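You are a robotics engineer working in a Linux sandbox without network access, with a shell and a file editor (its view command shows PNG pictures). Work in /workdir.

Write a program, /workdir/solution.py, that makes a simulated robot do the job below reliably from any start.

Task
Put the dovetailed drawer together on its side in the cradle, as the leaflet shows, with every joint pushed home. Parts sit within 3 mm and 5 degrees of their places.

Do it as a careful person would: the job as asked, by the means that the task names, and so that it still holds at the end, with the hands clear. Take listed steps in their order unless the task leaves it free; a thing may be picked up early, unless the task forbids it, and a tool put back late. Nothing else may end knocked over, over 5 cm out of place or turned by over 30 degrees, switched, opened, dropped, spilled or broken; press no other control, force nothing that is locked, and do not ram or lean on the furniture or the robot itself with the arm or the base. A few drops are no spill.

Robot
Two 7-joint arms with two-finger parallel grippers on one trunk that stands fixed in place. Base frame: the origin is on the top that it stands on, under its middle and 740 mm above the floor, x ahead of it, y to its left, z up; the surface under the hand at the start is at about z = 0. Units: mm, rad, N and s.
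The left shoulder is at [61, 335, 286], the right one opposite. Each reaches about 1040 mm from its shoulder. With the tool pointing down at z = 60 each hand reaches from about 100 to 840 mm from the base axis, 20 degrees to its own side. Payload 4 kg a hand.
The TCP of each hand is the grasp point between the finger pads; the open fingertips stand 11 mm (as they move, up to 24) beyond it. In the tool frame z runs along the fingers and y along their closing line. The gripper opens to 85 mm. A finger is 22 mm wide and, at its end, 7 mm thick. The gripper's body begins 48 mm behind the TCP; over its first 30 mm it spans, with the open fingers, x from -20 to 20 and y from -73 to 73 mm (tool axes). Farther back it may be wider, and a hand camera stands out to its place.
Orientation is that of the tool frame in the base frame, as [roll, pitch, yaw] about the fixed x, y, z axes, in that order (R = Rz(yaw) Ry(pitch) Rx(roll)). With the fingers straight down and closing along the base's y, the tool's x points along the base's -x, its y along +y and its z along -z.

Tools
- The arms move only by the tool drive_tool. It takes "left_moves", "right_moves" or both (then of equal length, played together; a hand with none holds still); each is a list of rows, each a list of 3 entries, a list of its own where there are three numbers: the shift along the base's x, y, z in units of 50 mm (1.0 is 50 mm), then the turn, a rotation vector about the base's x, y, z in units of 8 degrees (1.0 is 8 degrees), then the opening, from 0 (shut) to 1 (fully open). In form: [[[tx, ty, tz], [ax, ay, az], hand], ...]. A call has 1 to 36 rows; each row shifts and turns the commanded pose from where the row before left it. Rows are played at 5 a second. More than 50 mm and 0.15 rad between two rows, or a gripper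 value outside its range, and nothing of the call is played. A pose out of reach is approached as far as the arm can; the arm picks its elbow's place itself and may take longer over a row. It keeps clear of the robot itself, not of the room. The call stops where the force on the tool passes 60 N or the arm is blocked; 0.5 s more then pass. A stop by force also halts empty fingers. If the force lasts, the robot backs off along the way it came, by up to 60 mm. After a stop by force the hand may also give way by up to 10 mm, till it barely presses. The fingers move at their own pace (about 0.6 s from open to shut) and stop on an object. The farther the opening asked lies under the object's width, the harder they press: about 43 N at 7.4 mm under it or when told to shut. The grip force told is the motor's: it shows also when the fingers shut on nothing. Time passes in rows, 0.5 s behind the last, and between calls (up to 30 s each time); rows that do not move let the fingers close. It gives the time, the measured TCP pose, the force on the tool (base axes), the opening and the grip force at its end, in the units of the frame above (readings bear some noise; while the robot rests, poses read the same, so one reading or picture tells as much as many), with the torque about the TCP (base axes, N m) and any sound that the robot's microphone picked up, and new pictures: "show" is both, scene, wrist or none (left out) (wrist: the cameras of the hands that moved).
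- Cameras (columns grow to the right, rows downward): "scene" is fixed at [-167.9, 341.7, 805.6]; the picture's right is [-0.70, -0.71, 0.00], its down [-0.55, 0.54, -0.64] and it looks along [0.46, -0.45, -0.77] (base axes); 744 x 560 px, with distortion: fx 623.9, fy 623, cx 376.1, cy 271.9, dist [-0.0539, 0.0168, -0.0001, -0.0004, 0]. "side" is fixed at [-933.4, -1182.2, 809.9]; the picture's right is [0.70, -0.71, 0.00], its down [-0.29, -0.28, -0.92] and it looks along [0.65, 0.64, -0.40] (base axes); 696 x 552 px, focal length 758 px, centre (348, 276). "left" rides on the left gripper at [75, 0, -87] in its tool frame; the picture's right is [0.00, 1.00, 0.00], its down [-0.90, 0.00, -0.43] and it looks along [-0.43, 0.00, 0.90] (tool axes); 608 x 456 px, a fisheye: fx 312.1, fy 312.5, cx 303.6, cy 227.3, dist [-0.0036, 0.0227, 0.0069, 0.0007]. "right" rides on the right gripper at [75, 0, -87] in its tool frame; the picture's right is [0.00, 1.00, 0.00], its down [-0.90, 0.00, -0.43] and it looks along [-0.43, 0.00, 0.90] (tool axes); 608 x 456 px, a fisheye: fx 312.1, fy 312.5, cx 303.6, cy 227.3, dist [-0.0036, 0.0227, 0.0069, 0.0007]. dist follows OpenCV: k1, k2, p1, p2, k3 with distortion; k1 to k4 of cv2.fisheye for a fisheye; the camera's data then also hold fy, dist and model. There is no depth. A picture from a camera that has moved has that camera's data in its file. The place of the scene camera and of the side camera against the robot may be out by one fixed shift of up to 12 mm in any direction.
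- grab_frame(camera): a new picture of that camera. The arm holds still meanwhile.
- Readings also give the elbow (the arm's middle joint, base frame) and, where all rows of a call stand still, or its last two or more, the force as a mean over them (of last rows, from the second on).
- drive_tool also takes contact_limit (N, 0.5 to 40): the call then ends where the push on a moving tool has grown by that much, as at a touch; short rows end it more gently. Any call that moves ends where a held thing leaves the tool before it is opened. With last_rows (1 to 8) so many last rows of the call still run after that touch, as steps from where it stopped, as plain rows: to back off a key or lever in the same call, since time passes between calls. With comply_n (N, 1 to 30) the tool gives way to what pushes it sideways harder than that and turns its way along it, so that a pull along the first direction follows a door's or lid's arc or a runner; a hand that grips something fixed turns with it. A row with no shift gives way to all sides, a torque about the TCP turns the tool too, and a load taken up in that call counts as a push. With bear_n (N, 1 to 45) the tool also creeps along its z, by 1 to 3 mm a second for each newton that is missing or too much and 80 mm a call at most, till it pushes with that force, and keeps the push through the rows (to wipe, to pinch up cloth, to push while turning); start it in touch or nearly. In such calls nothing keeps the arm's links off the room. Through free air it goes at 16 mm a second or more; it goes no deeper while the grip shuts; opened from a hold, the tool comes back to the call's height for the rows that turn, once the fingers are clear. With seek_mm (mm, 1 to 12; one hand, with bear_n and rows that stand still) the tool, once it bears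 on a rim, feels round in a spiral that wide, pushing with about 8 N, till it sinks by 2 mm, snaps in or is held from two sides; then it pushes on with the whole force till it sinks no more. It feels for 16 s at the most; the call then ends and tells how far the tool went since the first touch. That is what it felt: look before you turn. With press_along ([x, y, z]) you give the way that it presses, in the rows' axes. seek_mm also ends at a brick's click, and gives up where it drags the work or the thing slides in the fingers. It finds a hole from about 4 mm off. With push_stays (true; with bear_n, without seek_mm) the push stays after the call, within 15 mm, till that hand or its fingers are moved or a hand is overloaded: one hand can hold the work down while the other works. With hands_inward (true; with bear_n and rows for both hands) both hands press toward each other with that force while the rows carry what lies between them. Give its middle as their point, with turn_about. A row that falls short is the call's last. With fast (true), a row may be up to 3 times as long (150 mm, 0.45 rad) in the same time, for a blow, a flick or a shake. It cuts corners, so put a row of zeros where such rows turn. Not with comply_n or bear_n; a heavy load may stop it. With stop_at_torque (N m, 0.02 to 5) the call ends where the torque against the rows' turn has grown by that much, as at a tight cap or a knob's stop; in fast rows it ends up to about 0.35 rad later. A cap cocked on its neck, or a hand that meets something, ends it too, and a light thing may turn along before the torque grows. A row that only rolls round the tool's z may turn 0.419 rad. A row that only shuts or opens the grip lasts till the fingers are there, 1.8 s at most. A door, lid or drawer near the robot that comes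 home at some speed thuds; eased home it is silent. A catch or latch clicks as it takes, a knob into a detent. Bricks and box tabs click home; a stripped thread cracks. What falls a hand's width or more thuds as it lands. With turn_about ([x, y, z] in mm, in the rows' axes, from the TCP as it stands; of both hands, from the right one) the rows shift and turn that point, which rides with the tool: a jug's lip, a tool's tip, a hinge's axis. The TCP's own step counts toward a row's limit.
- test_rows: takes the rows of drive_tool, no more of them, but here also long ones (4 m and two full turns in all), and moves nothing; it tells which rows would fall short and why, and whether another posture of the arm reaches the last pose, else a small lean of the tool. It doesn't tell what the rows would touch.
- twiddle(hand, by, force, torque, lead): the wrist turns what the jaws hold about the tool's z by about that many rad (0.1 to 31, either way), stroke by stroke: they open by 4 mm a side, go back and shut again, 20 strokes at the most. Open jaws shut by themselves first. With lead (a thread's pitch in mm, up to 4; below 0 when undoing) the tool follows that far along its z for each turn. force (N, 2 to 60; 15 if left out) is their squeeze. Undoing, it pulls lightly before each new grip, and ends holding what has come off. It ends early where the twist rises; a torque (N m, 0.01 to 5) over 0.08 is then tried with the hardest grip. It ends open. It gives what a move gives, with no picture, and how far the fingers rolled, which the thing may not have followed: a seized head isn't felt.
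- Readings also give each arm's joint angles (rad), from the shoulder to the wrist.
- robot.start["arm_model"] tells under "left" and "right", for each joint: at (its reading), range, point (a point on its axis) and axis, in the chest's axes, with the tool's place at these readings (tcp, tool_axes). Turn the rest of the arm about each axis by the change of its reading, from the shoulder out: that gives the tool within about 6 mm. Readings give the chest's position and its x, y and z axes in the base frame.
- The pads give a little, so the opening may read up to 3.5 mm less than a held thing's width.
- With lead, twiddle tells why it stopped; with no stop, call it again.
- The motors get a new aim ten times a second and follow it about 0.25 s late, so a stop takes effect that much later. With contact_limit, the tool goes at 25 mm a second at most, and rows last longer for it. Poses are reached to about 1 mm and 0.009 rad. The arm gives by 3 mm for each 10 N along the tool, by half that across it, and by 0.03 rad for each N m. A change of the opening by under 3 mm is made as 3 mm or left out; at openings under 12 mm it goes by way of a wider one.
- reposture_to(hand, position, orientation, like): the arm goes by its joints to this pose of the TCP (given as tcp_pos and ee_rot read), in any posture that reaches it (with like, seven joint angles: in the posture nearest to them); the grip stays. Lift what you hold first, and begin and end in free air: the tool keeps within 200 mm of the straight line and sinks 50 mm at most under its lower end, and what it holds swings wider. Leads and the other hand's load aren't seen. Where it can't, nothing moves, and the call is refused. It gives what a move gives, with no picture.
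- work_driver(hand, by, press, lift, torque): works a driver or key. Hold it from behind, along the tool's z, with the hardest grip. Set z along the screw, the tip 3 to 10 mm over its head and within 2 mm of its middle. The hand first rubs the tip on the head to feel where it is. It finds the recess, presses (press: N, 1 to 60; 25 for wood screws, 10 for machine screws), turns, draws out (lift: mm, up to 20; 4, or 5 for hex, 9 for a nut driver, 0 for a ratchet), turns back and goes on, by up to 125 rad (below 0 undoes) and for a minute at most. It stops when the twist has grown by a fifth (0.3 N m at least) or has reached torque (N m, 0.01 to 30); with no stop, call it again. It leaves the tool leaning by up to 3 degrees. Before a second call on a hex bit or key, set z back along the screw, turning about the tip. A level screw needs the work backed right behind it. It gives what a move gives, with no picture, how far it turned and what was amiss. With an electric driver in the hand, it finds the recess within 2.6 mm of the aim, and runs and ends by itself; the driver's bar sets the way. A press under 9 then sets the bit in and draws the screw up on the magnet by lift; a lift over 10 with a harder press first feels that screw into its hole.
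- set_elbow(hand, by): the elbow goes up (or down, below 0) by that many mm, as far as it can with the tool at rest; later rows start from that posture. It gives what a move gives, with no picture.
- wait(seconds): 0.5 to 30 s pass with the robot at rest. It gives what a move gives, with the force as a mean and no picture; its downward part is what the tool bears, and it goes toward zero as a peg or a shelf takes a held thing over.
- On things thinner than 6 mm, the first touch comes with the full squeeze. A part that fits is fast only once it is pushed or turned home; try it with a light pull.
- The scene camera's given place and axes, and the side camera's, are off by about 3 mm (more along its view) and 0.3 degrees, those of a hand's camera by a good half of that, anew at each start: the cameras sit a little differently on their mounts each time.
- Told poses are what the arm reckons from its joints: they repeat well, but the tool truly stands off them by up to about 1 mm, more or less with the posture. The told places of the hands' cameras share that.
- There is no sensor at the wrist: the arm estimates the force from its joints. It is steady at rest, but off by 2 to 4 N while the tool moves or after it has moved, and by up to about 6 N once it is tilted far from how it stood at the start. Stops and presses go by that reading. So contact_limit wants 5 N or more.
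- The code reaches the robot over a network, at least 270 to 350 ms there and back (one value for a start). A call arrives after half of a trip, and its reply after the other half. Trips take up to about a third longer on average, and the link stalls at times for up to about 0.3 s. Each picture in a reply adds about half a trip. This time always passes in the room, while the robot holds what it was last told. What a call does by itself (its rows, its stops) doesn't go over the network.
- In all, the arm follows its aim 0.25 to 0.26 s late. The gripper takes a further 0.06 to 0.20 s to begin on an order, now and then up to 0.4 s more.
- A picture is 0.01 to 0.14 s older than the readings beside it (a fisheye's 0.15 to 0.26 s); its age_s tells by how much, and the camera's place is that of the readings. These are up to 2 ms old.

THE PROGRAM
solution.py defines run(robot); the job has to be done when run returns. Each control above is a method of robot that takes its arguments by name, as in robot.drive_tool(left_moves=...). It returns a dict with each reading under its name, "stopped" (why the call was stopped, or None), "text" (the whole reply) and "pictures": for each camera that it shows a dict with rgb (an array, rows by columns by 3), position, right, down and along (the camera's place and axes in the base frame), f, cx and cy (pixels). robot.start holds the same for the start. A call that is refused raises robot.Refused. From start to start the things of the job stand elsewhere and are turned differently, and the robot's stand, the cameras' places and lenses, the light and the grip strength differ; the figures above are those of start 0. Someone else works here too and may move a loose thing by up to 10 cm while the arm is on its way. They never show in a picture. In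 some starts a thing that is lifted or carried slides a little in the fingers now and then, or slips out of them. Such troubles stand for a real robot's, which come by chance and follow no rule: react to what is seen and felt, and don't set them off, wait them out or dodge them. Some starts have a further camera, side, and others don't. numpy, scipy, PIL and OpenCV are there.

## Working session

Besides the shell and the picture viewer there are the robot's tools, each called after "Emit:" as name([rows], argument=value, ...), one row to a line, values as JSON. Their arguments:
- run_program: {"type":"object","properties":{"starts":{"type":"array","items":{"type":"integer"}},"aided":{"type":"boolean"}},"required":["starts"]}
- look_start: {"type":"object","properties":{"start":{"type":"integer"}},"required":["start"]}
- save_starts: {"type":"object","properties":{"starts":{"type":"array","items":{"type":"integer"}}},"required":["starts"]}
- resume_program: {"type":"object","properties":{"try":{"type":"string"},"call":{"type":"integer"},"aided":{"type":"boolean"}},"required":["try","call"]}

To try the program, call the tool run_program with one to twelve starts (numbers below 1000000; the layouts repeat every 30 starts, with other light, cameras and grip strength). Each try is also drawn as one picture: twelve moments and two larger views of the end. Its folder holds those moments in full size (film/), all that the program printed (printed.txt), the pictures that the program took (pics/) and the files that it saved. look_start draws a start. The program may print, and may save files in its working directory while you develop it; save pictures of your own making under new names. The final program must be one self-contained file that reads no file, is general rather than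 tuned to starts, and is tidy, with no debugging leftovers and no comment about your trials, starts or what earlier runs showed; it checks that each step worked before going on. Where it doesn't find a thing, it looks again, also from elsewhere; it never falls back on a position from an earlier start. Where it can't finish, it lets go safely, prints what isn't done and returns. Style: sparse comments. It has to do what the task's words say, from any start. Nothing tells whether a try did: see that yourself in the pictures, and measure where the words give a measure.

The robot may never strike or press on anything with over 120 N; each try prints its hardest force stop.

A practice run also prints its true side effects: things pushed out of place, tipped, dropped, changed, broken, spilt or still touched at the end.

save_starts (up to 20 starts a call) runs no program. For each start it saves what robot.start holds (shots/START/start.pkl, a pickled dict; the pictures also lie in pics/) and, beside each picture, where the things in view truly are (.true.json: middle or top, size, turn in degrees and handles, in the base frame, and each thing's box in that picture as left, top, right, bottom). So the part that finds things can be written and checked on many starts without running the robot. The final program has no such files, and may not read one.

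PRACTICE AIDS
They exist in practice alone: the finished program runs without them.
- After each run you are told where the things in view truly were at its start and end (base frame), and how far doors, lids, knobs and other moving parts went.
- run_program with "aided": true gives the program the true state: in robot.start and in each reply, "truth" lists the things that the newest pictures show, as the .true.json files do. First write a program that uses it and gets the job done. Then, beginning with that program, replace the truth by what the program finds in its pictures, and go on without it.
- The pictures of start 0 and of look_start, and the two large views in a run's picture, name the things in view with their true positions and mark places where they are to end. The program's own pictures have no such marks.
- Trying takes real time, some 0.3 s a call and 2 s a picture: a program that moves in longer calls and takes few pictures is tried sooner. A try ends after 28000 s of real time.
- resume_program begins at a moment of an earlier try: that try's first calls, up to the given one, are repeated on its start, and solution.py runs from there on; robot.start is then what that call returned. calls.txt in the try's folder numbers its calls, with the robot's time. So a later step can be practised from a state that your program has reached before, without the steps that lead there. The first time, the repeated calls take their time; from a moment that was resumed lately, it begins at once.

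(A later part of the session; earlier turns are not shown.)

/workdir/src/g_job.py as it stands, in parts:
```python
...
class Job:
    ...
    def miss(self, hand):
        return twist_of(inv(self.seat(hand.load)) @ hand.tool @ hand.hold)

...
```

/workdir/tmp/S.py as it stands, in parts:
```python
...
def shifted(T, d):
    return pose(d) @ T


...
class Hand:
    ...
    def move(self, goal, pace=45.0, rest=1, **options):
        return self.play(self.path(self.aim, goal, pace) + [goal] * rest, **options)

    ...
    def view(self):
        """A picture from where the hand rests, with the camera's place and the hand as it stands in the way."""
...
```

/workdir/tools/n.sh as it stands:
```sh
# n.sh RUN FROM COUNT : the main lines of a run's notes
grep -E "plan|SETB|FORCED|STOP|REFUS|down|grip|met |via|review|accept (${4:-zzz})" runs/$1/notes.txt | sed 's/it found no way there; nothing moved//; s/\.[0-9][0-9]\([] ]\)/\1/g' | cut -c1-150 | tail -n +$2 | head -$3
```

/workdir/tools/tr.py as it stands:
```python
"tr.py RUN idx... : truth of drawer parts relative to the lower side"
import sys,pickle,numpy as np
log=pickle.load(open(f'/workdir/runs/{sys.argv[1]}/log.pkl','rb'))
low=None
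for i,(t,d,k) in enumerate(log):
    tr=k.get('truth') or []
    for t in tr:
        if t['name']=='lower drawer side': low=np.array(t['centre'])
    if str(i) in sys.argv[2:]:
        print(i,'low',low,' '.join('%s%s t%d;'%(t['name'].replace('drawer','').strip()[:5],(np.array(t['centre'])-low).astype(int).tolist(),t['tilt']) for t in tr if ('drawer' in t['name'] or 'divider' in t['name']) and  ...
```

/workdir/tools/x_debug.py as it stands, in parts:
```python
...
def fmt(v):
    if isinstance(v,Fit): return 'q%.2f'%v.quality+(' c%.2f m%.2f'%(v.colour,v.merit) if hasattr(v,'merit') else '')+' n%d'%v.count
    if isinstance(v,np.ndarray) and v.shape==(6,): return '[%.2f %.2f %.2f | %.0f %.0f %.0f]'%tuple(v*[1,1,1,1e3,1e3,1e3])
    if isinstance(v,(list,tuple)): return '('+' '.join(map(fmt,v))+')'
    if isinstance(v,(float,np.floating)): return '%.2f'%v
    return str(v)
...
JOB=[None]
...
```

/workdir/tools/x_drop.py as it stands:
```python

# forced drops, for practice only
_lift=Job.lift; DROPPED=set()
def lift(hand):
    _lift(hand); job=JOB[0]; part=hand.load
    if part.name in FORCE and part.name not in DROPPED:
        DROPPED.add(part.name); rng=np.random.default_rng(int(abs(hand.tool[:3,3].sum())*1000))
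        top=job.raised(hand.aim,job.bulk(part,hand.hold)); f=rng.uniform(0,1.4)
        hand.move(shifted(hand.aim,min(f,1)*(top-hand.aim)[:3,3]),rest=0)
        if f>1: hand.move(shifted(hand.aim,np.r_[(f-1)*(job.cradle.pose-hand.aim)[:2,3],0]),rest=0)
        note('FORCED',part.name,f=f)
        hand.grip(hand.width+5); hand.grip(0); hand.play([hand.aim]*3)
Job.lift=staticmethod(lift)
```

```bash
cd /workdir; grep -E 'accept' runs/027_start133/notes.txt | head -10 | cut -c1-130; bash tools/n.sh 027_start121 1 50 'back' | grep -v -E 'grip|REFUS'; grep -E 'sink|sway' runs/027_start121/notes.txt | cut -c1-130 | head -12
```

```text
#19 v9 accept cradle ok=True fit=q0.48 c0.71 m0.48 n6943 pose=[319.77 -143.47 16.91 | 5 4 2]
#19 v9 accept slotted block ok=True fit=q0.74 c0.44 m0.66 n2400 pose=[305.91 113.55 14.07 | -2 1 430]
#19 v9 accept bottom ok=True fit=q0.77 c0.98 m0.74 n1148 pose=[281.59 -236.39 58.52 | -44 -35 -1678]
#19 v9 accept panel block ok=True fit=q0.83 c0.68 m0.50 n540 pose=[281.27 -238.74 14.97 | -1 3 1462]
#19 v9 accept first divider ok=True fit=q0.85 c0.87 m0.85 n572 pose=[328.66 123.80 59.64 | 3 4 2000]
#19 v9 accept second divider ok=True fit=q0.82 c0.85 m0.82 n571 pose=[283.68 103.13 59.74 | -3 -1 2008]
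#19 v9 accept upper side ok=True fit=q0.91 c0.94 m0.91 n1916 pose=[389.36 -461.76 10.64 | 35 -11 134]
#19 v9 accept back ok=True fit=q0.80 c0.84 m0.80 n1425 pose=[374.32 144.75 67.56 | -2 2 2008]
#19 v9 accept front ok=True fit=q0.78 c0.71 m0.78 n2162 pose=[475.04 -74.20 22.37 | -887 1324 -432]
#19 v9 accept board rest ok=True fit=q0.85 c0.71 m0.85 n1051 pose=[369.95 -375.20 5.80 | 1 -2 1]
#19 v9 accept back ok=True fit=q0 c0 m0 n1446 pose=[458 223 67 | 1 0 1456]
#19 v9 plan front hand=left span=12 direct=True start=[181 111 109 | -1 3 -269] end=[320 160 119 | 3 -1 0]
#27 v11 FORCED front f=0.49
#29 v11 SETBACK the front slipped out of the fingers 
#52 v22 accept back ok=True fit=q0 c0 m0 n1105 pose=[458 223 67 | 1 4 1452]
#52 v22 plan front hand=left span=12 direct=True start=[181 111 108 | -1 0 -266] end=[320 160 119 | 3 -1 0]
#86 v33 review front fit=q0 c0 m0 n864 off=[-0 0 0 | -4 0 6] ok=True leans=False
#86 v33 plan back hand=left span=12 direct=True start=[458 223 116 | 1 4 1452] end=[320 -18 118 | 3 -1 0]
#88 v34 accept back ok=True fit=q0 c0 m0 n241 pose=[458 224 67 | 0 0 1452]
#89 v35 accept back ok=True fit=q0 c0 m0 n475 pose=[458 224 67 | 2 -1 1454]
#94 v35 FORCED back f=0.49
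#96 v35 SETBACK the back slipped out of the fingers 
#121 v46 accept back ok=True fit=q0 c0 m0 n1617 pose=[458 223 67 | 2 -0 1457]
#124 v48 review front fit=q0 c0 m0 n863 off=[-0 0 0 | -3 -0 8] ok=True leans=False
#124 v48 plan back hand=left span=12 direct=True start=[459 223 117 | 2 -0 1457] end=[320 -18 118 | 3 -1 0]
#126 v49 accept back ok=True fit=q0 c0 m0 n240 pose=[458 224 67 | 2 0 1455]
#127 v50 accept back ok=True fit=q0 c0 m0 n473 pose=[458 224 67 | 3 -0 1455]
#149 v55 review front fit=q0 c0 m0 n845 off=[-0 0 0 | -3 1 -0] ok=True leans=False
#149 v55 review back fit=q0 c0 m0 n808 off=[-0 -0 -1 | -0 -2 -7] ok=True leans=False
#149 v55 plan bottom hand=left span=4 direct=True start=[307 -98 101 | -57 -9 271] end=[339 70 111 | 1 -3 1571]
#176 v60 SETBACK the bottom doesn't go home 
#181 v61 down bottom off=[1 0 15 | 8 -4 1] f=[ 0.  -0.4  1.8]
#183 v61 down bottom off=[1 0 15 | 8 3 1] f=[-0.1 -0.4  1.9]
#185 v61 down bottom off=[-0 0 16 | 2 -1 3] f=[0.7 0.7 2.6]
#187 v61 down bottom off=[3 -0 16 | 1 -3 2] f=[-0.4 -1.2  1.7]
#189 v61 down bottom off=[-2 -0 15 | 6 -1 2] f=[-1.  -0.6  1.7]
#191 v61 down bottom off=[0 0 15 | 6 -1 2] f=[-0.8  0.6  2.4]
#203 v64 SETBACK the bottom didn't stay where it was put 
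#227 v77 review front fit=q0 c0 m0 n667 off=[-0 1 1 | 168 -2 5] ok=False leans=True
#227 v77 review back fit=q0 c0 m0 n656 off=[0 -0 -1 | -190 -0 3] ok=False leans=True
#227 v77 plan back hand=right span=12 direct=False start=[319 -0 117 | -187 -261 34] end=[190 8 110 | 69 -256 521]
#228 v78 accept back ok=False fit=q0 c0 m0 n373 pose=[322 -18 67 | 10 -390 -3112]
#228 v78 SETBACK the back isn't where it was seen 
#249 v89 accept back ok=True fit=q0 c0 m0 n1815 pose=[177 -104 8 | 1393 -875 -877]
#249 v89 plan front hand=right span=12 direct=True start=[244 -72 109 | -3 0 -1130] end=[320 160 119 | 3 -1 0]
#352 v109 review front fit=q0 c0 m0 n862 off=[-0 1 -0 | -3 1 0] ok=True leans=False
#352 v109 plan back hand=left span=56 direct=False start=[136 -124 22 | 179 -775 420] end=[204 56 104 | 0 785 -0]
#358 v109 via left share=0 y=147 spin=-2.88
#364 v109 via left share=0 y=112 spin=2.67
#78 v31 sink front to=6.50 miss=[0.00 -0.29 6.75 | 4 -0 2] f=[ 1.1 -0.3  0.3] stop=False
#79 v31 sink front to=-2 miss=[-0.30 0.11 -0.85 | 4 -0 2] f=[0.3 0.3 2.9] stop=False
#142 v53 sink back to=6.50 miss=[-0.01 0.09 6.07 | 1 -5 2] f=[ 0.  -0.8 -0.7] stop=False
#143 v53 sink back to=-2 miss=[0.29 0.19 -0.83 | 1 -3 2] f=[-0.4  0.5  3.6] stop=False
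#166 v60 sink bottom to=76 miss=[0.08 -0.94 77.89 | -10 -2 -1] f=[ 0.1 -0.5  3.3] stop=False
#168 v60 sway bottom to=38 miss=[-0.12 0.09 38.79 | -7 -2 -1] f=[0.4 0.6 2. ] stop=False
#169 v60 sink bottom to=8 miss=[-0.32 -0.69 28.69 | -9 -2 -1] f=[-0.4  0.3  1.6] stop=True
#170 v60 sink bottom to=-2 miss=[-0.14 -0.90 28.59 | -7 4 -1] f=[-0.3  0.4  1.1] stop=True
#171 v60 sway bottom to=-2 miss=[0.45 -0.73 28.59 | -3 2 1] f=[-0.2  0.6  1.5] stop=True
#172 v60 sway bottom to=-2 miss=[1.84 -0.12 28.70 | -3 9 3] f=[-0.3 -0.4  1.4] stop=True
#173 v60 sway bottom to=-2 miss=[1.77 -0.17 28.29 | -4 -4 4] f=[1.6 1.1 2.6] stop=True
#174 v60 sway bottom to=-2 miss=[-0.74 -0.29 28.70 | -2 -13 4] f=[2.7 0.5 0.4] stop=True
```

View /workdir/runs/027_start121/film.png

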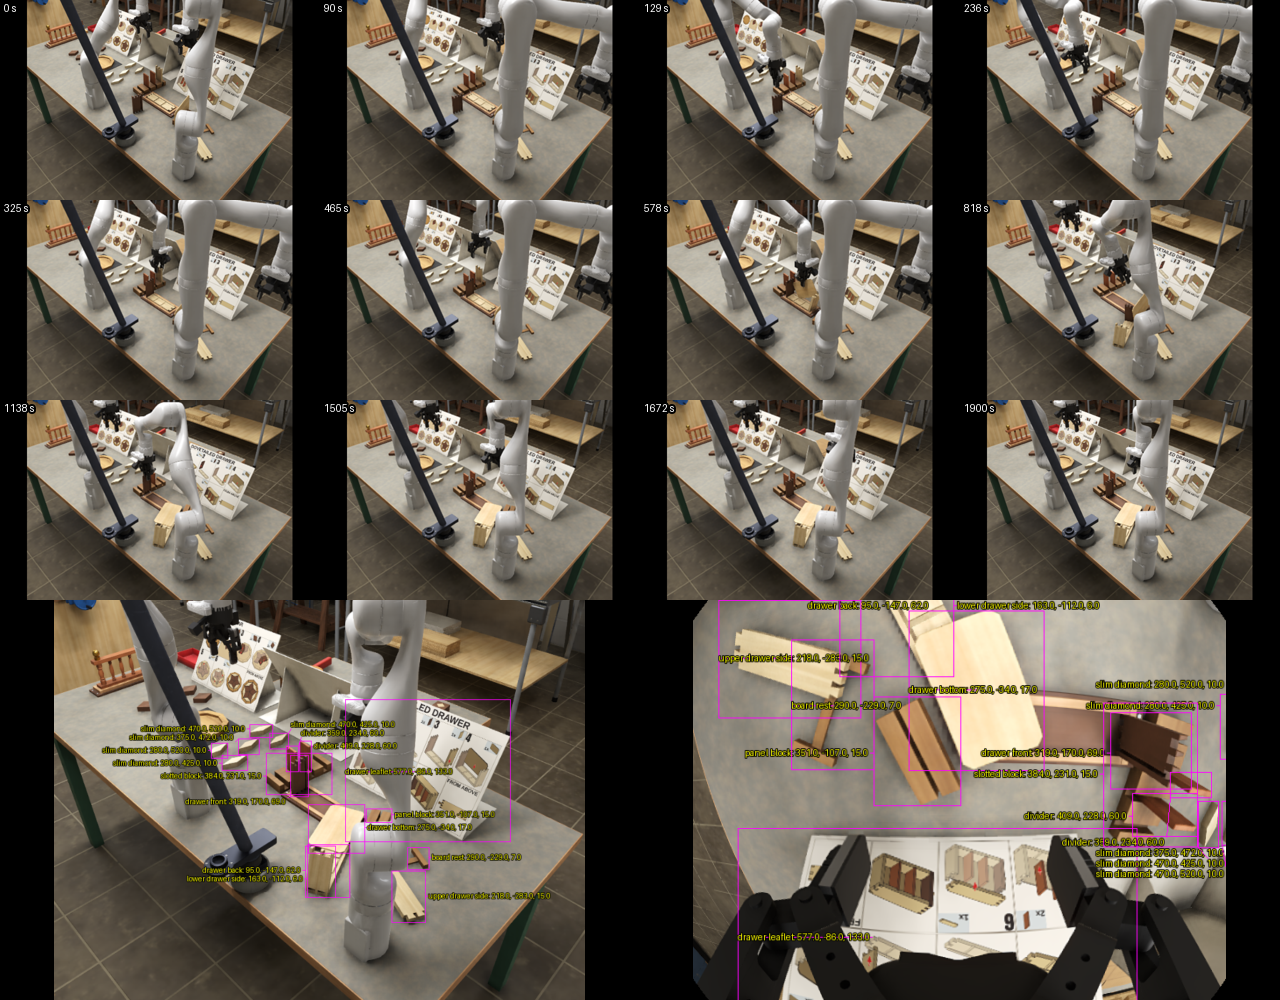

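```bash
cd /workdir; python tools/tr.py 027_start121 55 58 59 60 61 62; grep -E '^#(15[0-9]|16[0-9]|17[5-9]|180) ' runs/027_start121/notes.txt | grep -v accept | cut -c1-160; grep -h -E 'lined bottom|sink bottom|sway bottom|press bottom' runs/026*/notes.txt runs/027_start128/notes.txt runs/025_start92/notes.txt | cut -c1-110 | head -44
```

```text
55 low [319.  70.  15.] front[1, 99, 54] t0; back[0, -89, 54] t0; botto[-12, -171, 45] t3; divid[40, 164, 45] t0; divid[90, 158, 45] t0; upper[-101, -353, 0] t8;
58 low [319.  70.  15.] front[1, 99, 54] t0; back[0, -89, 54] t0; botto[-25, 0, 207] t0; divid[40, 164, 45] t0; divid[90, 158, 45] t0; upper[-101, -353, 0] t8;
59 low [319.  70.  15.] front[1, 99, 54] t0; back[0, -89, 54] t0; botto[8, 0, 178] t0; divid[40, 164, 45] t0; divid[90, 158, 45] t0; upper[-101, -353, 0] t8;
60 low [319.  70.  15.] front[1, 99, 54] t0; back[0, -89, 54] t0; botto[19, 0, 170] t0; divid[40, 164, 45] t0; divid[90, 158, 45] t0; upper[-101, -353, 0] t8;
61 low [ 163. -112.    6.] front[91, 43, 54] t0; back[-67, -35, 55] t16; botto[133, 5, 109] t32; divid[196, 346, 54] t0; divid[246, 340, 54] t0; upper[55, -171, 9] t8;
62 low [ 163. -112.    6.] front[91, 43, 54] t0; back[-68, -35, 55] t15; botto[138, 16, 75] t11; divid[196, 346, 54] t0; divid[246, 340, 54] t0; upper[55, -171, 9] t8;
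#150 v55 swing left extra=0 t=519.90
#151 v56 approach bottom off=[-0.38 0.52 0.86 | 2 2 -4]
#152 v57 approach bottom off=[0.78 0.05 -0.15 | 1 -15 1]
#155 v57 grip bottom width=3.90 squeeze=23.10 force=[1.2 0.3 0.7]
#158 v57 swing left extra=0 t=537.30
#159 v58 slip bottom firm=q0.65 n82 x=[ 0.44  0.02 -0.75] best=q0.65 n82 bx=[ 0.44  0.02 -0.75] moved=False
#159 v58 sight bottom fit=q0.80 n1016 x=([-0.72 0.11 -0.38 | 0 1 -4] [-0.67 -0.03 0.75 | -0 -2 -0])
#162 v59 slip bottom firm=q0.64 n82 x=[ 0.59  0.1  -1.59] best=q0.64 n82 bx=[ 0.59  0.1  -1.59] moved=False
#162 v59 sight bottom fit=q0.83 n1884 x=([-0.80 -0.06 0.14 | 0 1 -3] [-0.59 -0.03 1.25 | -0 -3 -1])
#164 v60 slip bottom firm=q0.71 n82 x=[ 0.57  0.1  -1.74] best=q0.71 n82 bx=[ 0.57  0.1  -1.74] moved=False
#164 v60 sight bottom fit=q0.83 n2519 x=([-0.73 0.00 -0.09 | 1 1 -3] [-0.53 -0.03 1.60 | -0 -4 -1])
#165 v60 land  tries=1
#165 v60 lined bottom miss=[-0.21 0.30 115.80 | 0 1 -1]
#166 v60 sink bottom to=76 miss=[0.08 -0.94 77.89 | -10 -2 -1] f=[ 0.1 -0.5  3.3] stop=False
#168 v60 sway bottom to=38 miss=[-0.12 0.09 38.79 | -7 -2 -1] f=[0.4 0.6 2. ] stop=False
#169 v60 sink bottom to=8 miss=[-0.32 -0.69 28.69 | -9 -2 -1] f=[-0.4  0.3  1.6] stop=True
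#175 v60 sway bottom to=-2 miss=[-0.46 0.30 28.60 | 0 2 4] f=[-0.3 -0.8  0.9] stop=True
#176 v60 sway bottom to=-2 miss=[1.07 -0.30 28.60 | 0 -4 3] f=[ 2.1 -0.3 -0.2] stop=True
#176 v60 SETBACK the bottom doesn't go home 
#178 v60 swing left extra=0 t=594.00
#179 v60 TEXT ['heard: thud'] 
#179 v61 slip bottom firm=q0.41 n82 x=[-0.23  0.53  1.1 ] best=q0.41 n82 bx=[-0.23  0.53  1.1 ] moved=False
#215 v73 lined bottom miss=[-0.12 0.14 115.86 | 4 -1 -3]
#216 v73 sink bottom to=76 miss=[0.38 0.13 76.06 | -1 -1 -1] f=[ 0.5 -1.7 -0.3] stop=False
#218 v73 sway bottom to=38 miss=[-0.82 -0.17 37.76 | -1 -1 -1] f=[ 0.6 -1.1  0.3] stop=False
#219 v73 sink bottom to=8 miss=[0.08 0.11 8.86 | 1 -1 -1] f=[ 0.2 -2.2  3.5] stop=False
#220 v73 sink bottom to=-2 miss=[0.07 0.03 -0.24 | 6 -3 -3] f=[ 0.9 -2.6  5. ] stop=False
#221 v73 press bottom miss=[0.38 0.43 -0.64 | 6 -1 -1] force=[-0.2 -2.4 13.3]
#88 v28 lined bottom miss=[0.13 0.13 116.14 | -0 0 2]
#89 v28 sink bottom to=76 miss=[-0.27 0.23 75.84 | -0 0 2] f=[-0.3 -1.3  2.4] stop=False
#91 v28 sway bottom to=38 miss=[-0.47 -0.07 37.84 | -0 0 2] f=[-0.2  0.2  0.9] stop=False
#92 v28 sink bottom to=8 miss=[-0.67 0.03 7.74 | -0 0 2] f=[0.1 0.5 2.5] stop=False
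#93 v28 sink bottom to=-2 miss=[-0.08 -0.57 0.14 | -0 -2 2] f=[-1.2  0.3  4.8] stop=False
#94 v28 press bottom miss=[-0.08 -0.76 0.04 | -2 -2 2] force=[-1.3  1.4 12.5]
#99 v28 lined bottom miss=[0.07 0.01 116.31 | -5 2 -1]
#100 v28 sink bottom to=76 miss=[-0.43 0.01 75.61 | -5 2 -1] f=[0.5 1.2 1. ] stop=False
#102 v28 sway bottom to=38 miss=[-0.27 -0.06 38.10 | -2 -4 -1] f=[ 1.6  1.  -1.1] stop=False
#103 v28 sink bottom to=8 miss=[-1.01 -0.06 8.00 | -2 -3 -1] f=[ 1.7  2.4 -2. ] stop=False
#104 v28 sink bottom to=-2 miss=[-0.81 0.41 -1.10 | 2 -3 -0] f=[-0.1  1.7  2.9] stop=False
#105 v28 press bottom miss=[-0.41 0.81 -1.20 | 2 -3 -0] force=[-1.1  0.2 11.5]
#106 v28 lined bottom miss=[-0.13 0.32 116.11 | 2 1 -2]
#107 v28 sink bottom to=76 miss=[0.37 -0.18 76.21 | 2 1 -4] f=[-0.2  0.  -1.5] stop=False
#109 v28 sway bottom to=38 miss=[0.37 -0.18 37.91 | 2 1 -4] f=[-0.3 -1.2 -0.9] stop=False
#110 v28 sink bottom to=8 miss=[-0.29 0.06 8.21 | 3 -0 -2] f=[ 1.   0.2 -1.3] stop=False
#111 v28 sink bottom to=-2 miss=[-0.14 -0.07 3.71 | -0 1 -4] f=[-0.1 -0.1  0. ] stop=True
#112 v28 sway bottom to=-2 miss=[-0.19 0.02 3.71 | 2 -0 -2] f=[-1.   0.4  0.1] stop=True
#113 v28 sway bottom to=-2 miss=[0.52 0.12 3.31 | 2 2 -2] f=[-2.9 -1.5  0.8] stop=True
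#114 v28 sway bottom to=-2 miss=[-0.46 0.22 3.51 | 2 -3 -2] f=[-1.6  0.2 -0.3] stop=True
#115 v28 sway bottom to=-2 miss=[1.16 0.42 3.31 | 2 -1 -2] f=[-2.4  1.3  2.2] stop=True
#116 v28 sway bottom to=-2 miss=[1.67 0.42 3.31 | 2 -6 -4] f=[-1.5 -1.1  2. ] stop=True
#117 v28 sway bottom to=-2 miss=[0.45 0.62 3.41 | 2 -1 -4] f=[-1.   0.6  3.3] stop=True
#118 v28 press bottom miss=[1.46 0.62 3.31 | 2 -1 -2] force=[-2.1  0.4 15.2]
#176 v57 lined bottom miss=[-0.08 0.55 116.55 | -4 2 1]
#177 v57 sink bottom to=76 miss=[-0.28 0.25 75.75 | -4 2 1] f=[-2.   0.1 -1. ] stop=False
#179 v57 sway bottom to=38 miss=[-0.02 0.07 37.95 | 1 -4 1] f=[-1.  -1.2  0.3] stop=False
#180 v57 sink bottom to=8 miss=[-0.26 -0.12 7.85 | -1 -3 1] f=[-0.2 -1.2 -0.1] stop=False
#181 v57 sink bottom to=-2 miss=[-0.22 0.88 3.25 | -1 -4 1] f=[-1.3 -1.4  7.3] stop=False
#182 v57 sway bottom to=-2 miss=[0.24 -0.42 3.25 | -1 -3 -1] f=[-1.5 -0.3 -0.5] stop=True
#183 v57 sway bottom to=-2 miss=[0.16 -0.12 3.25 | -1 -6 -1] f=[1.3 0.6 1.7] stop=True
#184 v57 sway bottom to=-2 miss=[-1.56 -0.02 3.15 | -1 -3 -0] f=[ 0.7 -1.8  0.3] stop=True
#185 v57 sway bottom to=-2 miss=[-0.16 0.18 3.05 | -1 -3 -0] f=[-0.5 -1.7 -0.5] stop=True
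#186 v57 sway bottom to=-2 miss=[-1.16 -0.02 3.15 | -1 -3 -0] f=[ 0.5 -1.2  4.2] stop=True
#187 v57 sway bottom to=-2 miss=[1.05 -0.22 3.05 | -1 6 3] f=[-1.8  0.4 -1.2] stop=True
#188 v57 press bottom miss=[1.05 0.28 2.95 | -1 6 3] force=[-2.5 -0.8  6.5]
#101 v28 lined bottom miss=[-0.34 -0.11 115.59 | 1 -1 -1]
#102 v28 sink bottom to=76 miss=[-0.04 0.29 75.89 | 1 -1 -1] f=[0.4 1.1 0.6] stop=False
```

```bash
cd /workdir; cat > tools/e5.py <<'E'

def tr(hand,tag):
    v=hand.view(); T=hand.robot.grab_frame(camera='scene').get('truth') or []
    T={t['name']:t for t in (hand.reply.get('truth') or [])+T}
    print(tag,'miss',fmt(JOB[0].miss(hand)),hand.force,' '.join('%s%s t%d'%(n[-6:],[int(c) for c in T[n]['centre']],T[n]['tilt']) for n in ('lower drawer side','drawer front','drawer back','drawer bottom') if n in T))
def experiment(job,hand):
    hand.move(hand.aim,show='wrist'); tr(hand,'start')
    for dz in (4,6,10,20):
        hand.move(shifted(hand.aim,dz*Z),pace=3,show='wrist'); tr(hand,dz)
E
python tools/resume.py 027_start121 60 tools/e5.py
```

```text
call 164 left bottom
```

Emit:
resume_program(try="027_start121", call=169, aided=true)

```text
start 121: the program ran to its end; ended at 582 s after 10 calls; force stops 0; side effects: dovetail bottom is still touched; picture: runs/028_start121/film.png
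truly, at the start (base frame, mm): drawer front middle [184.0, 120.0, 60.0], turned -105.0 degrees; drawer back middle [458.0, 223.0, 68.0], turned -7.0 degrees; drawer bottom middle [307.0, -101.0, 60.0], turned 15.0 degrees; divider middle [359.0, 234.0, 60.0], turned -7.0 degrees; divider middle [409.0, 228.0, 60.0], turned -7.0 degrees; upper drawer side middle [218.0, -283.0, 15.0], turned -113.0 degrees; carton leaflet middle [631.0, 405.0, 133.0], turned 90.0 degrees; slim diamond middle [470.0, 425.0, 10.0], turned -83.0 degrees; slim diamond middle [470.0, 520.0, 10.0], turned -99.0 degrees; slim diamond middle [375.0, 472.0, 10.0], turned -86.0 degrees; drawer leaflet middle [577.0, -86.0, 133.0], turned -89.0 degrees; slotted block middle [384.0, 231.0, 15.0], turned -7.0 degrees; panel block middle [308.0, -103.0, 15.0], turned -75.0 degrees; slim diamond middle [280.0, 425.0, 10.0], turned -96.0 degrees; lower drawer side middle [320.0, 70.0, 15.0], turned -90.0 degrees; slim diamond middle [280.0, 520.0, 10.0], turned -82.0 degrees
truly, at the end (base frame, mm): drawer front middle [321.0, 170.0, 63.0], turned -91.0 degrees; drawer back middle [319.0, -38.0, 107.0], turned -91.0 degrees; drawer bottom middle [338.0, 58.0, 143.0], turned 90.0 degrees; divider middle [359.0, 234.0, 60.0], turned -7.0 degrees; divider middle [409.0, 228.0, 60.0], turned -7.0 degrees; upper drawer side middle [218.0, -283.0, 15.0], turned -113.0 degrees; lower drawer side middle [320.0, 52.0, 34.0], turned -91.0 degrees; slotted block middle [384.0, 231.0, 15.0], turned -7.0 degrees; panel block middle [307.0, -102.0, 15.0], turned -75.0 degrees; drawer leaflet middle [577.0, -86.0, 133.0], turned -89.0 degrees; board rest middle [290.0, -229.0, 7.0], turned -116.0 degrees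; slim diamond middle [280.0, 425.0, 10.0], turned -96.0 degrees; slim diamond middle [470.0, 425.0, 10.0], turned -83.0 degrees; slim diamond middle [375.0, 472.0, 10.0], turned -86.0 degrees
start miss [-0.26 -0.35 29.14 | -6 4 -1] [-0.4  0.9  1. ] r side[319, 70, 15] t0  front[320, 169, 69] t0 r back[319, -31, 69] t12 bottom[338, 57, 103] t33
4 miss [-0.56 0.25 32.65 | 1 4 0] [-0.6  0.9 -1.8] r side[319, 70, 16] t1  front[320, 170, 69] t1 r back[319, -31, 71] t12 bottom[338, 58, 106] t33
6 miss [0.24 0.06 38.34 | -1 4 -2] [-1.7  1.1 -2.1] r side[320, 68, 19] t2  front[320, 169, 69] t2 r back[320, -32, 77] t11 bottom[339, 58, 112] t33
10 miss [-0.46 0.66 49.14 | -1 4 -2] [-0.8  1.  -1.9] r side[319, 64, 24] t5  front[321, 178, 66] t16 r back[319, -33, 87] t8 bottom[338, 58, 122] t33
20 miss [-0.06 0.08 68.94 | -3 4 -2] [ 0.7  0.1 -1.3] r side[320, 52, 34] t12  front[321, 170, 63] t22 r back[319, -38, 107] t2 bottom[338, 58, 143] t33
fitted [1, 1, 0, 0, 0, 0] calls 10 views 5
```

```bash
cd /workdir; ls; wc -l src/*.py tools/*; cat tools/b.sh tools/bd.sh; cat tools/x_debug.py
```

```text
pics
runs
shots
solution.py
src
start0
tmp
tools
   137 src/a_geom.py
   109 src/b_parts.py
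   129 src/c_fit.py
   187 src/d_hand.py
   298 src/e_find.py
   126 src/f_plan.py
   614 src/g_job.py
     1 tools/b.sh
    37 tools/base.py
     1 tools/bd.sh
    35 tools/cam.py
    45 tools/dbg.py
     4 tools/dump.py
    19 tools/e1.py
    10 tools/e2.py
     7 tools/e3.py
    19 tools/e4.py
     9 tools/e5.py
    21 tools/list.py
     5 tools/load.py
    17 tools/logs.py
    13 tools/mont.py
     2 tools/n.sh
    13 tools/ov.py
    19 tools/resume.py
    23 tools/slides.py
    22 tools/t1.py
    14 tools/t10.py
    19 tools/t11.py
    10 tools/t12.py
    20 tools/t13.py
    15 tools/t14.py
    14 tools/t15.py
    19 tools/t16.py
     8 tools/t17.py
    13 tools/t18.py
    25 tools/t2.py
    32 tools/t20.py
    18 tools/t21.py
    20 tools/t22.py
    21 tools/t23.py
    15 tools/t3.py
    46 tools/t4.py
     8 tools/t5.py
    11 tools/t6.py
    11 tools/t7.py
     6 tools/t8.py
    17 tools/t9.py
    10 tools/tr.py
    26 tools/x1.py
    17 tools/x2.py
    27 tools/x3.py
    21 tools/x_common.py
    59 tools/x_debug.py
    13 tools/x_drop.py
  2457 total
cd /workdir; cat src/*.py tools/x_debug.py > solution.py; python -m pyflakes solution.py 2>/dev/null; python -c "import ast;ast.parse(open('/workdir/solution.py').read())"
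cd /workdir; (cat src/*.py tools/x_debug.py; echo "FORCE=$1"; cat tools/x_drop.py) > solution.py

import pickle, time, traceback
np.set_printoptions(precision=2,suppress=True,linewidth=250)
LOG=[]; CALLS=[0]; OUT=open('notes.txt','w'); T0=time.time()
def fmt(v):
    if isinstance(v,Fit): return 'q%.2f'%v.quality+(' c%.2f m%.2f'%(v.colour,v.merit) if hasattr(v,'merit') else '')+' n%d'%v.count
    if isinstance(v,np.ndarray) and v.shape==(6,): return '[%.2f %.2f %.2f | %.0f %.0f %.0f]'%tuple(v*[1,1,1,1e3,1e3,1e3])
    if isinstance(v,(list,tuple)): return '('+' '.join(map(fmt,v))+')'
    if isinstance(v,(float,np.floating)): return '%.2f'%v
    return str(v)
def note(tag,name='',**k):
    lay=k.pop('layout',None)
    OUT.write('#%d v%d %s %s '%(CALLS[0],len(LOG)-1,tag,name)+' '.join(f'{a}={fmt(b)}' for a,b in k.items())+'\n'); OUT.flush()
    if lay is not None:
        names={id(v):n for n,v in globals().items() if isinstance(v,Shape)}
        pl=lay(k['fit'].x)
        for v,_,_,_ in pl:
            if tag!='review' or 'overlay' not in LOG[v.index][2]: LOG[v.index][2]['overlay']=[]
        for (v,sh,T,_),m,h in zip(pl,k['fit'].matches,k['fit'].hits): LOG[v.index][2]['overlay'].append((names[id(sh)],T,m[0],h))
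_view=Hand.view
def view(self):
    v=_view(self); v.index=len(LOG); d=dict(v.__dict__); d['rgb']=v.rgb.astype(np.uint8); d['hand']=None
    job=JOB[0]
    LOG.append(('view',d,dict(hand=self.name,width=self.width,truth=self.reply.get('truth'),load=self.load and self.load.name,hold=self.hold,call=CALLS[0],
        things={n:(t.pose,t.fitted) for n,t in job.things.items()})))
    return v
Hand.view=view
_accept=Job.accept
def accept(self,thing,fit):
    ok=_accept(self,thing,fit)
    note('accept',thing.name,ok=ok,**({} if fit is None else dict(fit=fit,pose=twist_of(fit.pose))))
    return ok
Job.accept=accept
_play=Hand.play
def play(self,*a,**k):
    r=_play(self,*a,**k)
    if r and 'changed by as much' not in r: note('STOP',r,f=self.force)
    extra=[l for l in self.reply['text'].split('\n') if any(w in l for w in ('thud','click','sound','slid','slip','heard'))]
    if extra: note('TEXT',str(extra))
    return r
Hand.play=play
class Counting:
    def __init__(s,r): s.r=r; s.start=r.start; s.Refused=r.Refused
    def __getattr__(s,n):
        f=getattr(s.r,n)
        def g(**k):
            CALLS[0]+=1; r=f(**k)
            if n=='test_rows' and 'short' in r['text']: note('TEST',r['text'][:420].replace('\n',' '))
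            return r
        return g
JOB=[None]
def run(robot):
    try:
        JOB[0]=Job(Counting(robot))
        if 'STATE' in globals(): experiment(JOB[0],begin(JOB[0]))
        else: JOB[0].run()
        print('fitted',[int(p.fitted) for p in JOB[0].parts],'calls',CALLS[0],'views',len(LOG))
    except Exception: print(traceback.format_exc()[-700:])
    finally: pickle.dump(LOG,open('log.pkl','wb'))
```

```bash
cd /workdir; cat src/a_geom.py src/b_parts.py
```

```text
"""Assembles the dovetailed drawer on its side in the cradle (mm, rad, N)."""
import functools
import heapq
import itertools

import cv2
import numpy as np
from scipy import ndimage
from scipy.spatial import ConvexHull, cKDTree
from scipy.spatial.transform import Rotation

X, Y, Z = np.eye(3)
DEG = np.pi / 180


# ---------------------------------------------------------------- poses

def unit(v):
    return v / (np.linalg.norm(v, axis=-1, keepdims=True) + 1e-12)


def turn(v):
    return cv2.Rodrigues(np.asarray(v, float))[0]


def turn_of(R):
    return Rotation.from_matrix(R).as_rotvec()


def pose(p=(0, 0, 0), R=np.eye(3)):
    T = np.eye(4)
    T[:3, :3], T[:3, 3] = R, p
    return T


def inv(T):
    return pose(-T[:3, :3].T @ T[:3, 3], T[:3, :3].T)


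def apply(T, P):
    return np.asarray(P, float) @ T[:3, :3].T + T[:3, 3]


def twist(x):
    return pose(x[:3], turn(x[3:6]))


def twist_of(T):
    return np.r_[T[:3, 3], turn_of(T[:3, :3])]


def shifted(T, d):
    return pose(d) @ T


def angle_between(A, B):
    return np.linalg.norm(turn_of(A[:3, :3] @ B[:3, :3].T))


def heading(v):
    return np.arctan2(v[1], v[0])


# ---------------------------------------------------------------- solids

def box(x, y, z):
    return np.array(list(itertools.product(x, y, z)), float)


def prism(outline, z):
    return np.array([(x, y, h) for x, y in outline for h in z], float)


class Solid:
    """A union of convex pieces, each given by its corners."""

    def __init__(self, pieces):
        self.pieces = [np.asarray(p, float) for p in pieces]
        self.hulls = [ConvexHull(p) for p in self.pieces]
        faces = [np.unique(np.round(h.equations, 5), axis=0) for h in self.hulls]
        most = max(map(len, faces))
        self.faces = np.array([np.resize(f, (most, 4)) for f in faces], np.float32)
        self.corners = np.vstack(self.pieces)

    def gaps(self, P):
        """Distance (at least) from each point to the solid; negative inside."""
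        P = np.asarray(P, np.float32)
        out = np.full(len(P), np.inf, np.float32)
        for f in self.faces:
            np.minimum(out, (f[:, :3] @ P.T + f[:, 3:]).max(0), out=out)
        return out

    def entry(self, eye, P):
        """Fraction of the way from the eye to each point at which the solid is met."""
        way = (np.asarray(P) - eye).astype(np.float32).T
        first = np.full(len(P), np.inf, np.float32)
        for f in self.faces:
            rate = f[:, :3] @ way
            rate[np.abs(rate) < 1e-6] = 1e-6
            t = -(f[:, :3] @ eye.astype(np.float32) + f[:, 3])[:, None] / rate
            enter = np.where(rate < 0, t, 0).max(0)
            leave = np.where(rate > 0, t, np.inf).min(0)
            np.minimum(first, np.where(enter < leave, enter, np.inf), out=first)
        return first


class Shape(Solid):
    """A solid with sample points along its true edges and on its skin."""

    def __init__(self, pieces, step=2.0, round_pieces=()):
        super().__init__(list(pieces) + list(round_pieces))
        points, along, line = [], [], []
        for corners, hull in zip(pieces, self.hulls):
            for i, others in enumerate(hull.neighbors):
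                for j in others[others > i]:
                    if hull.equations[i, :3] @ hull.equations[j, :3] > 0.999:
                        continue
                    a, b = corners[np.intersect1d(hull.simplices[i], hull.simplices[j])]
                    length = np.linalg.norm(b - a)
                    if length < 2.4:
                        continue
                    n = max(1, int((length - 1) / (step if length > 20 else 0.75 * step)))
                    s = (0.5 + (length - 1) * (np.arange(n) + 0.5) / n) / length
                    points.append(a + s[:, None] * (b - a))
                    along.append(np.tile(unit(b - a), (n, 1)))
                    line.append(np.full(n, len(line)))
        P, T, line = np.vstack(points), np.vstack(along), np.concatenate(line)
        u = unit(np.cross(T, [0.31, 0.57, 0.76]))
        angles = np.arange(24) * np.pi / 12
        ring = np.cos(angles)[:, None, None] * u + np.sin(angles)[:, None, None] * np.cross(T, u)
        outside = self.gaps((P + 0.1 * ring).reshape(-1, 3)).reshape(24, -1) > 1e-4
        keep = (outside.sum(0) > 2) & (np.abs(outside.sum(0) - 12) > 1)
        for i, j in sorted(cKDTree(np.hstack([P, 9 * np.abs(T)])).query_pairs(0.3 * step)):
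            if keep[i] and np.linalg.norm(np.cross(P[j] - P[i], T[i])) < 0.05:
                keep[j] = False
        self.points, self.along, self.line = P[keep], T[keep], line[keep]
        self.outward = unit((ring * outside[..., None]).sum(0))[keep]


# ---------------------------------------------------------------- the parts
# Every part's frame is at its middle, with the axes that it has in the finished
# drawer: x toward the bottom panel, y toward the front, z up.

HALF_WIDTH, HALF_LENGTH, BOARD = 28.0, 95.0, 12.0
SHOULDER = HALF_LENGTH - BOARD
INNER_HEIGHT = 96.0
PIN_LENGTH = 11.5
GROOVE, GROOVE_DEPTH = (16.7, 21.3), 4.3
HOUSING, HOUSING_WIDTH = 27.7, 8.6
PLAY, TAPER = 0.3, 2.0
SLOT_FLOOR = 8.0
FRONT_PINS = [(-28, -21.9), (-12.0, -5.2), (5.2, 12.0), (21.9, 28)]
BACK_PINS = [(-28, -20.5), (-4.5, 4.5), (20.5, 28)]


def side_pieces():
    low, floor, top = -BOARD / 2, BOARD / 2 - GROOVE_DEPTH, BOARD / 2
    end = SHOULDER - PLAY
    pieces = [box((-HALF_WIDTH, HALF_WIDTH), (-end, end), (low, floor)),
              box((GROOVE[1], HALF_WIDTH), (-end, end), (floor, top))]
    near, far = HOUSING - HOUSING_WIDTH / 2, HOUSING + HOUSING_WIDTH / 2
    for y in ((-end, -far), (-near, near), (far, end)):
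        pieces.append(box((-HALF_WIDTH, GROOVE[0]), y, (floor, top)))
    for sign, pins in ((1, FRONT_PINS), (-1, BACK_PINS)):
        pieces.append(box(GROOVE, (sign * (end - 0.8), sign * end), (floor, top)))
        for (_, a), (b, _) in zip(pins, pins[1:]):
            a, b = a + PLAY, b - PLAY
            pieces.append(prism([(a, sign * end), (b, sign * end), (b + TAPER, sign * HALF_LENGTH),
                                 (a - TAPER, sign * HALF_LENGTH)], (low, top)))
    return pieces


def end_pieces(pins, sign):
    """The front (sign 1) or the back (sign -1)."""
    outer, inner = sign * BOARD / 2, -sign * BOARD / 2
    floor, h = inner + sign * GROOVE_DEPTH, INNER_HEIGHT / 2
    pieces = [box((-HALF_WIDTH, GROOVE[0]), (inner, outer), (-h, h)),
              box(GROOVE, (floor, outer), (-h, h)),
              box((GROOVE[1], HALF_WIDTH), (inner, outer), (-h, h))]
    for a, b in pins:
        narrow = (a + TAPER * (a > -HALF_WIDTH), b - TAPER * (b < HALF_WIDTH))
        outline = [(a, inner), (b, inner), (narrow[1], outer), (narrow[0], outer)]
        pieces += [prism(outline, (up * h, up * (h + PIN_LENGTH - 0.15))) for up in (1, -1)]
    return pieces


def knob_pieces():
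    def rings(*profile):
        return np.array([(r * np.cos(a), y, r * np.sin(a)) for y, r in profile for a in np.arange(8) * np.pi / 4])
    return [rings((6, 3.5), (15, 3.5)), rings((14, 4), (18, 9.5), (22, 9.5), (25, 4))]


def cradle_pieces():
    z = -15.0
    return [box((-47, 47), (-124, 124), (z, z + 9)),
            box((-40.5, -28.4), (-95.4, 95.4), (z + 9, z + 17)), box((28.4, 40.5), (-95.4, 95.4), (z + 9, z + 17)),
            box((-40.5, 40.5), (-107.5, -95.4), (z + 9, z + 17)), box((-40.5, 40.5), (95.4, 107.5), (z + 9, z + 17))]


def block_pieces(width, *cuts):
    cuts, across = [-x for x in cuts[::-1]] + list(cuts), (-width / 2, width / 2)
    return [box(cuts[::len(cuts) - 1], across, (-15, -7))] + [box(x, across, (-7, 15)) for x in zip(cuts[::2], cuts[1::2])]


SIDE = Shape(side_pieces())
UPPER = Shape([p * (1, 1, -1) for p in side_pieces()])
CRADLE = Shape(side_pieces() + cradle_pieces())
FRONT = Shape(end_pieces(FRONT_PINS, 1), round_pieces=knob_pieces())
BACK = Shape(end_pieces(BACK_PINS, -1))
DIVIDER = Shape([box((-22, 22), (-4, 4), (-51.7, 51.7))])
PANEL = Shape([np.vstack([box((-2, 2), (-86.5, 86.5), (-44, 44)), box((-2, 2), (-78.5, 78.5), (-52, 52))])])
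BLOCK = Shape(block_pieces(75, 19.5, 30.5, 67.5, 82.5, 100), step=3)
PANEL_BLOCK = Shape(block_pieces(120, 3.3, 27.5), step=3)
REST = Shape([box((-58, 58), (-7, 7), (-7, 0))] + [box(x, (-34, 34), (-7, 7)) for x in ((-72, -58), (58, 72))], step=3)


# ---------------------------------------------------------------- the hand, in its tool frame

def finger_advance(width):
    """How much farther out the fingers stand at this opening than when wide open."""
    return np.sqrt(57.0 ** 2 - (width / 2 - 7.2) ** 2) - 44.7


def pad_pieces(width):
    outline = [(x * a, z + finger_advance(width)) for x, z in ((11, -27), (11, 7), (7, 11)) for a in (1, -1)]
    return [np.array([(x, side * (width / 2 + y), z) for x, z in outline for y in across])
            for side in (1, -1) for across in [(0.0, 6.5)]]


def hand_pieces(width):
    w, a = width / 2, finger_advance(width)
    pieces = pad_pieces(width)
    for side in (1, -1):
        link = [(14, w - 1, a - 27), (14, w + 14, a - 26), (14, w + 31, a - 33), (14, max(w + 33, 66), -62),
                (20, w - 4, a - 46), (20, 4, -80), (20, 60, -100), (20, w + 12, a - 44)]
        pieces += [box((-8, 8), (side * (w + 5), side * (w + 12)), (a - 27, a)),
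                   np.array([(s * x, side * y, z) for x, y, z in link for s in (1, -1)])]
    ring = [(np.cos(t), np.sin(t)) for t in np.arange(12) * np.pi / 6]
    pieces.append(np.vstack([box((-16, 16), (-19, 19), (-49, -50)), box((-30, 30), (-30, 30), (-66, -67)),
                             prism(np.multiply(ring, 39), (-100, -140))]))
    return pieces


WRIST_PIECES = [prism([(47 * np.cos(t), 47 * np.sin(t)) for t in np.arange(12) * np.pi / 6], (-140, -330)),
                box((30, 97), (-20, 20), (-127, -76)), box((30, 88), (-47, 47), (-180, -138)),
                box((-62, -30), (-15, 15), (-118, -73))]
```

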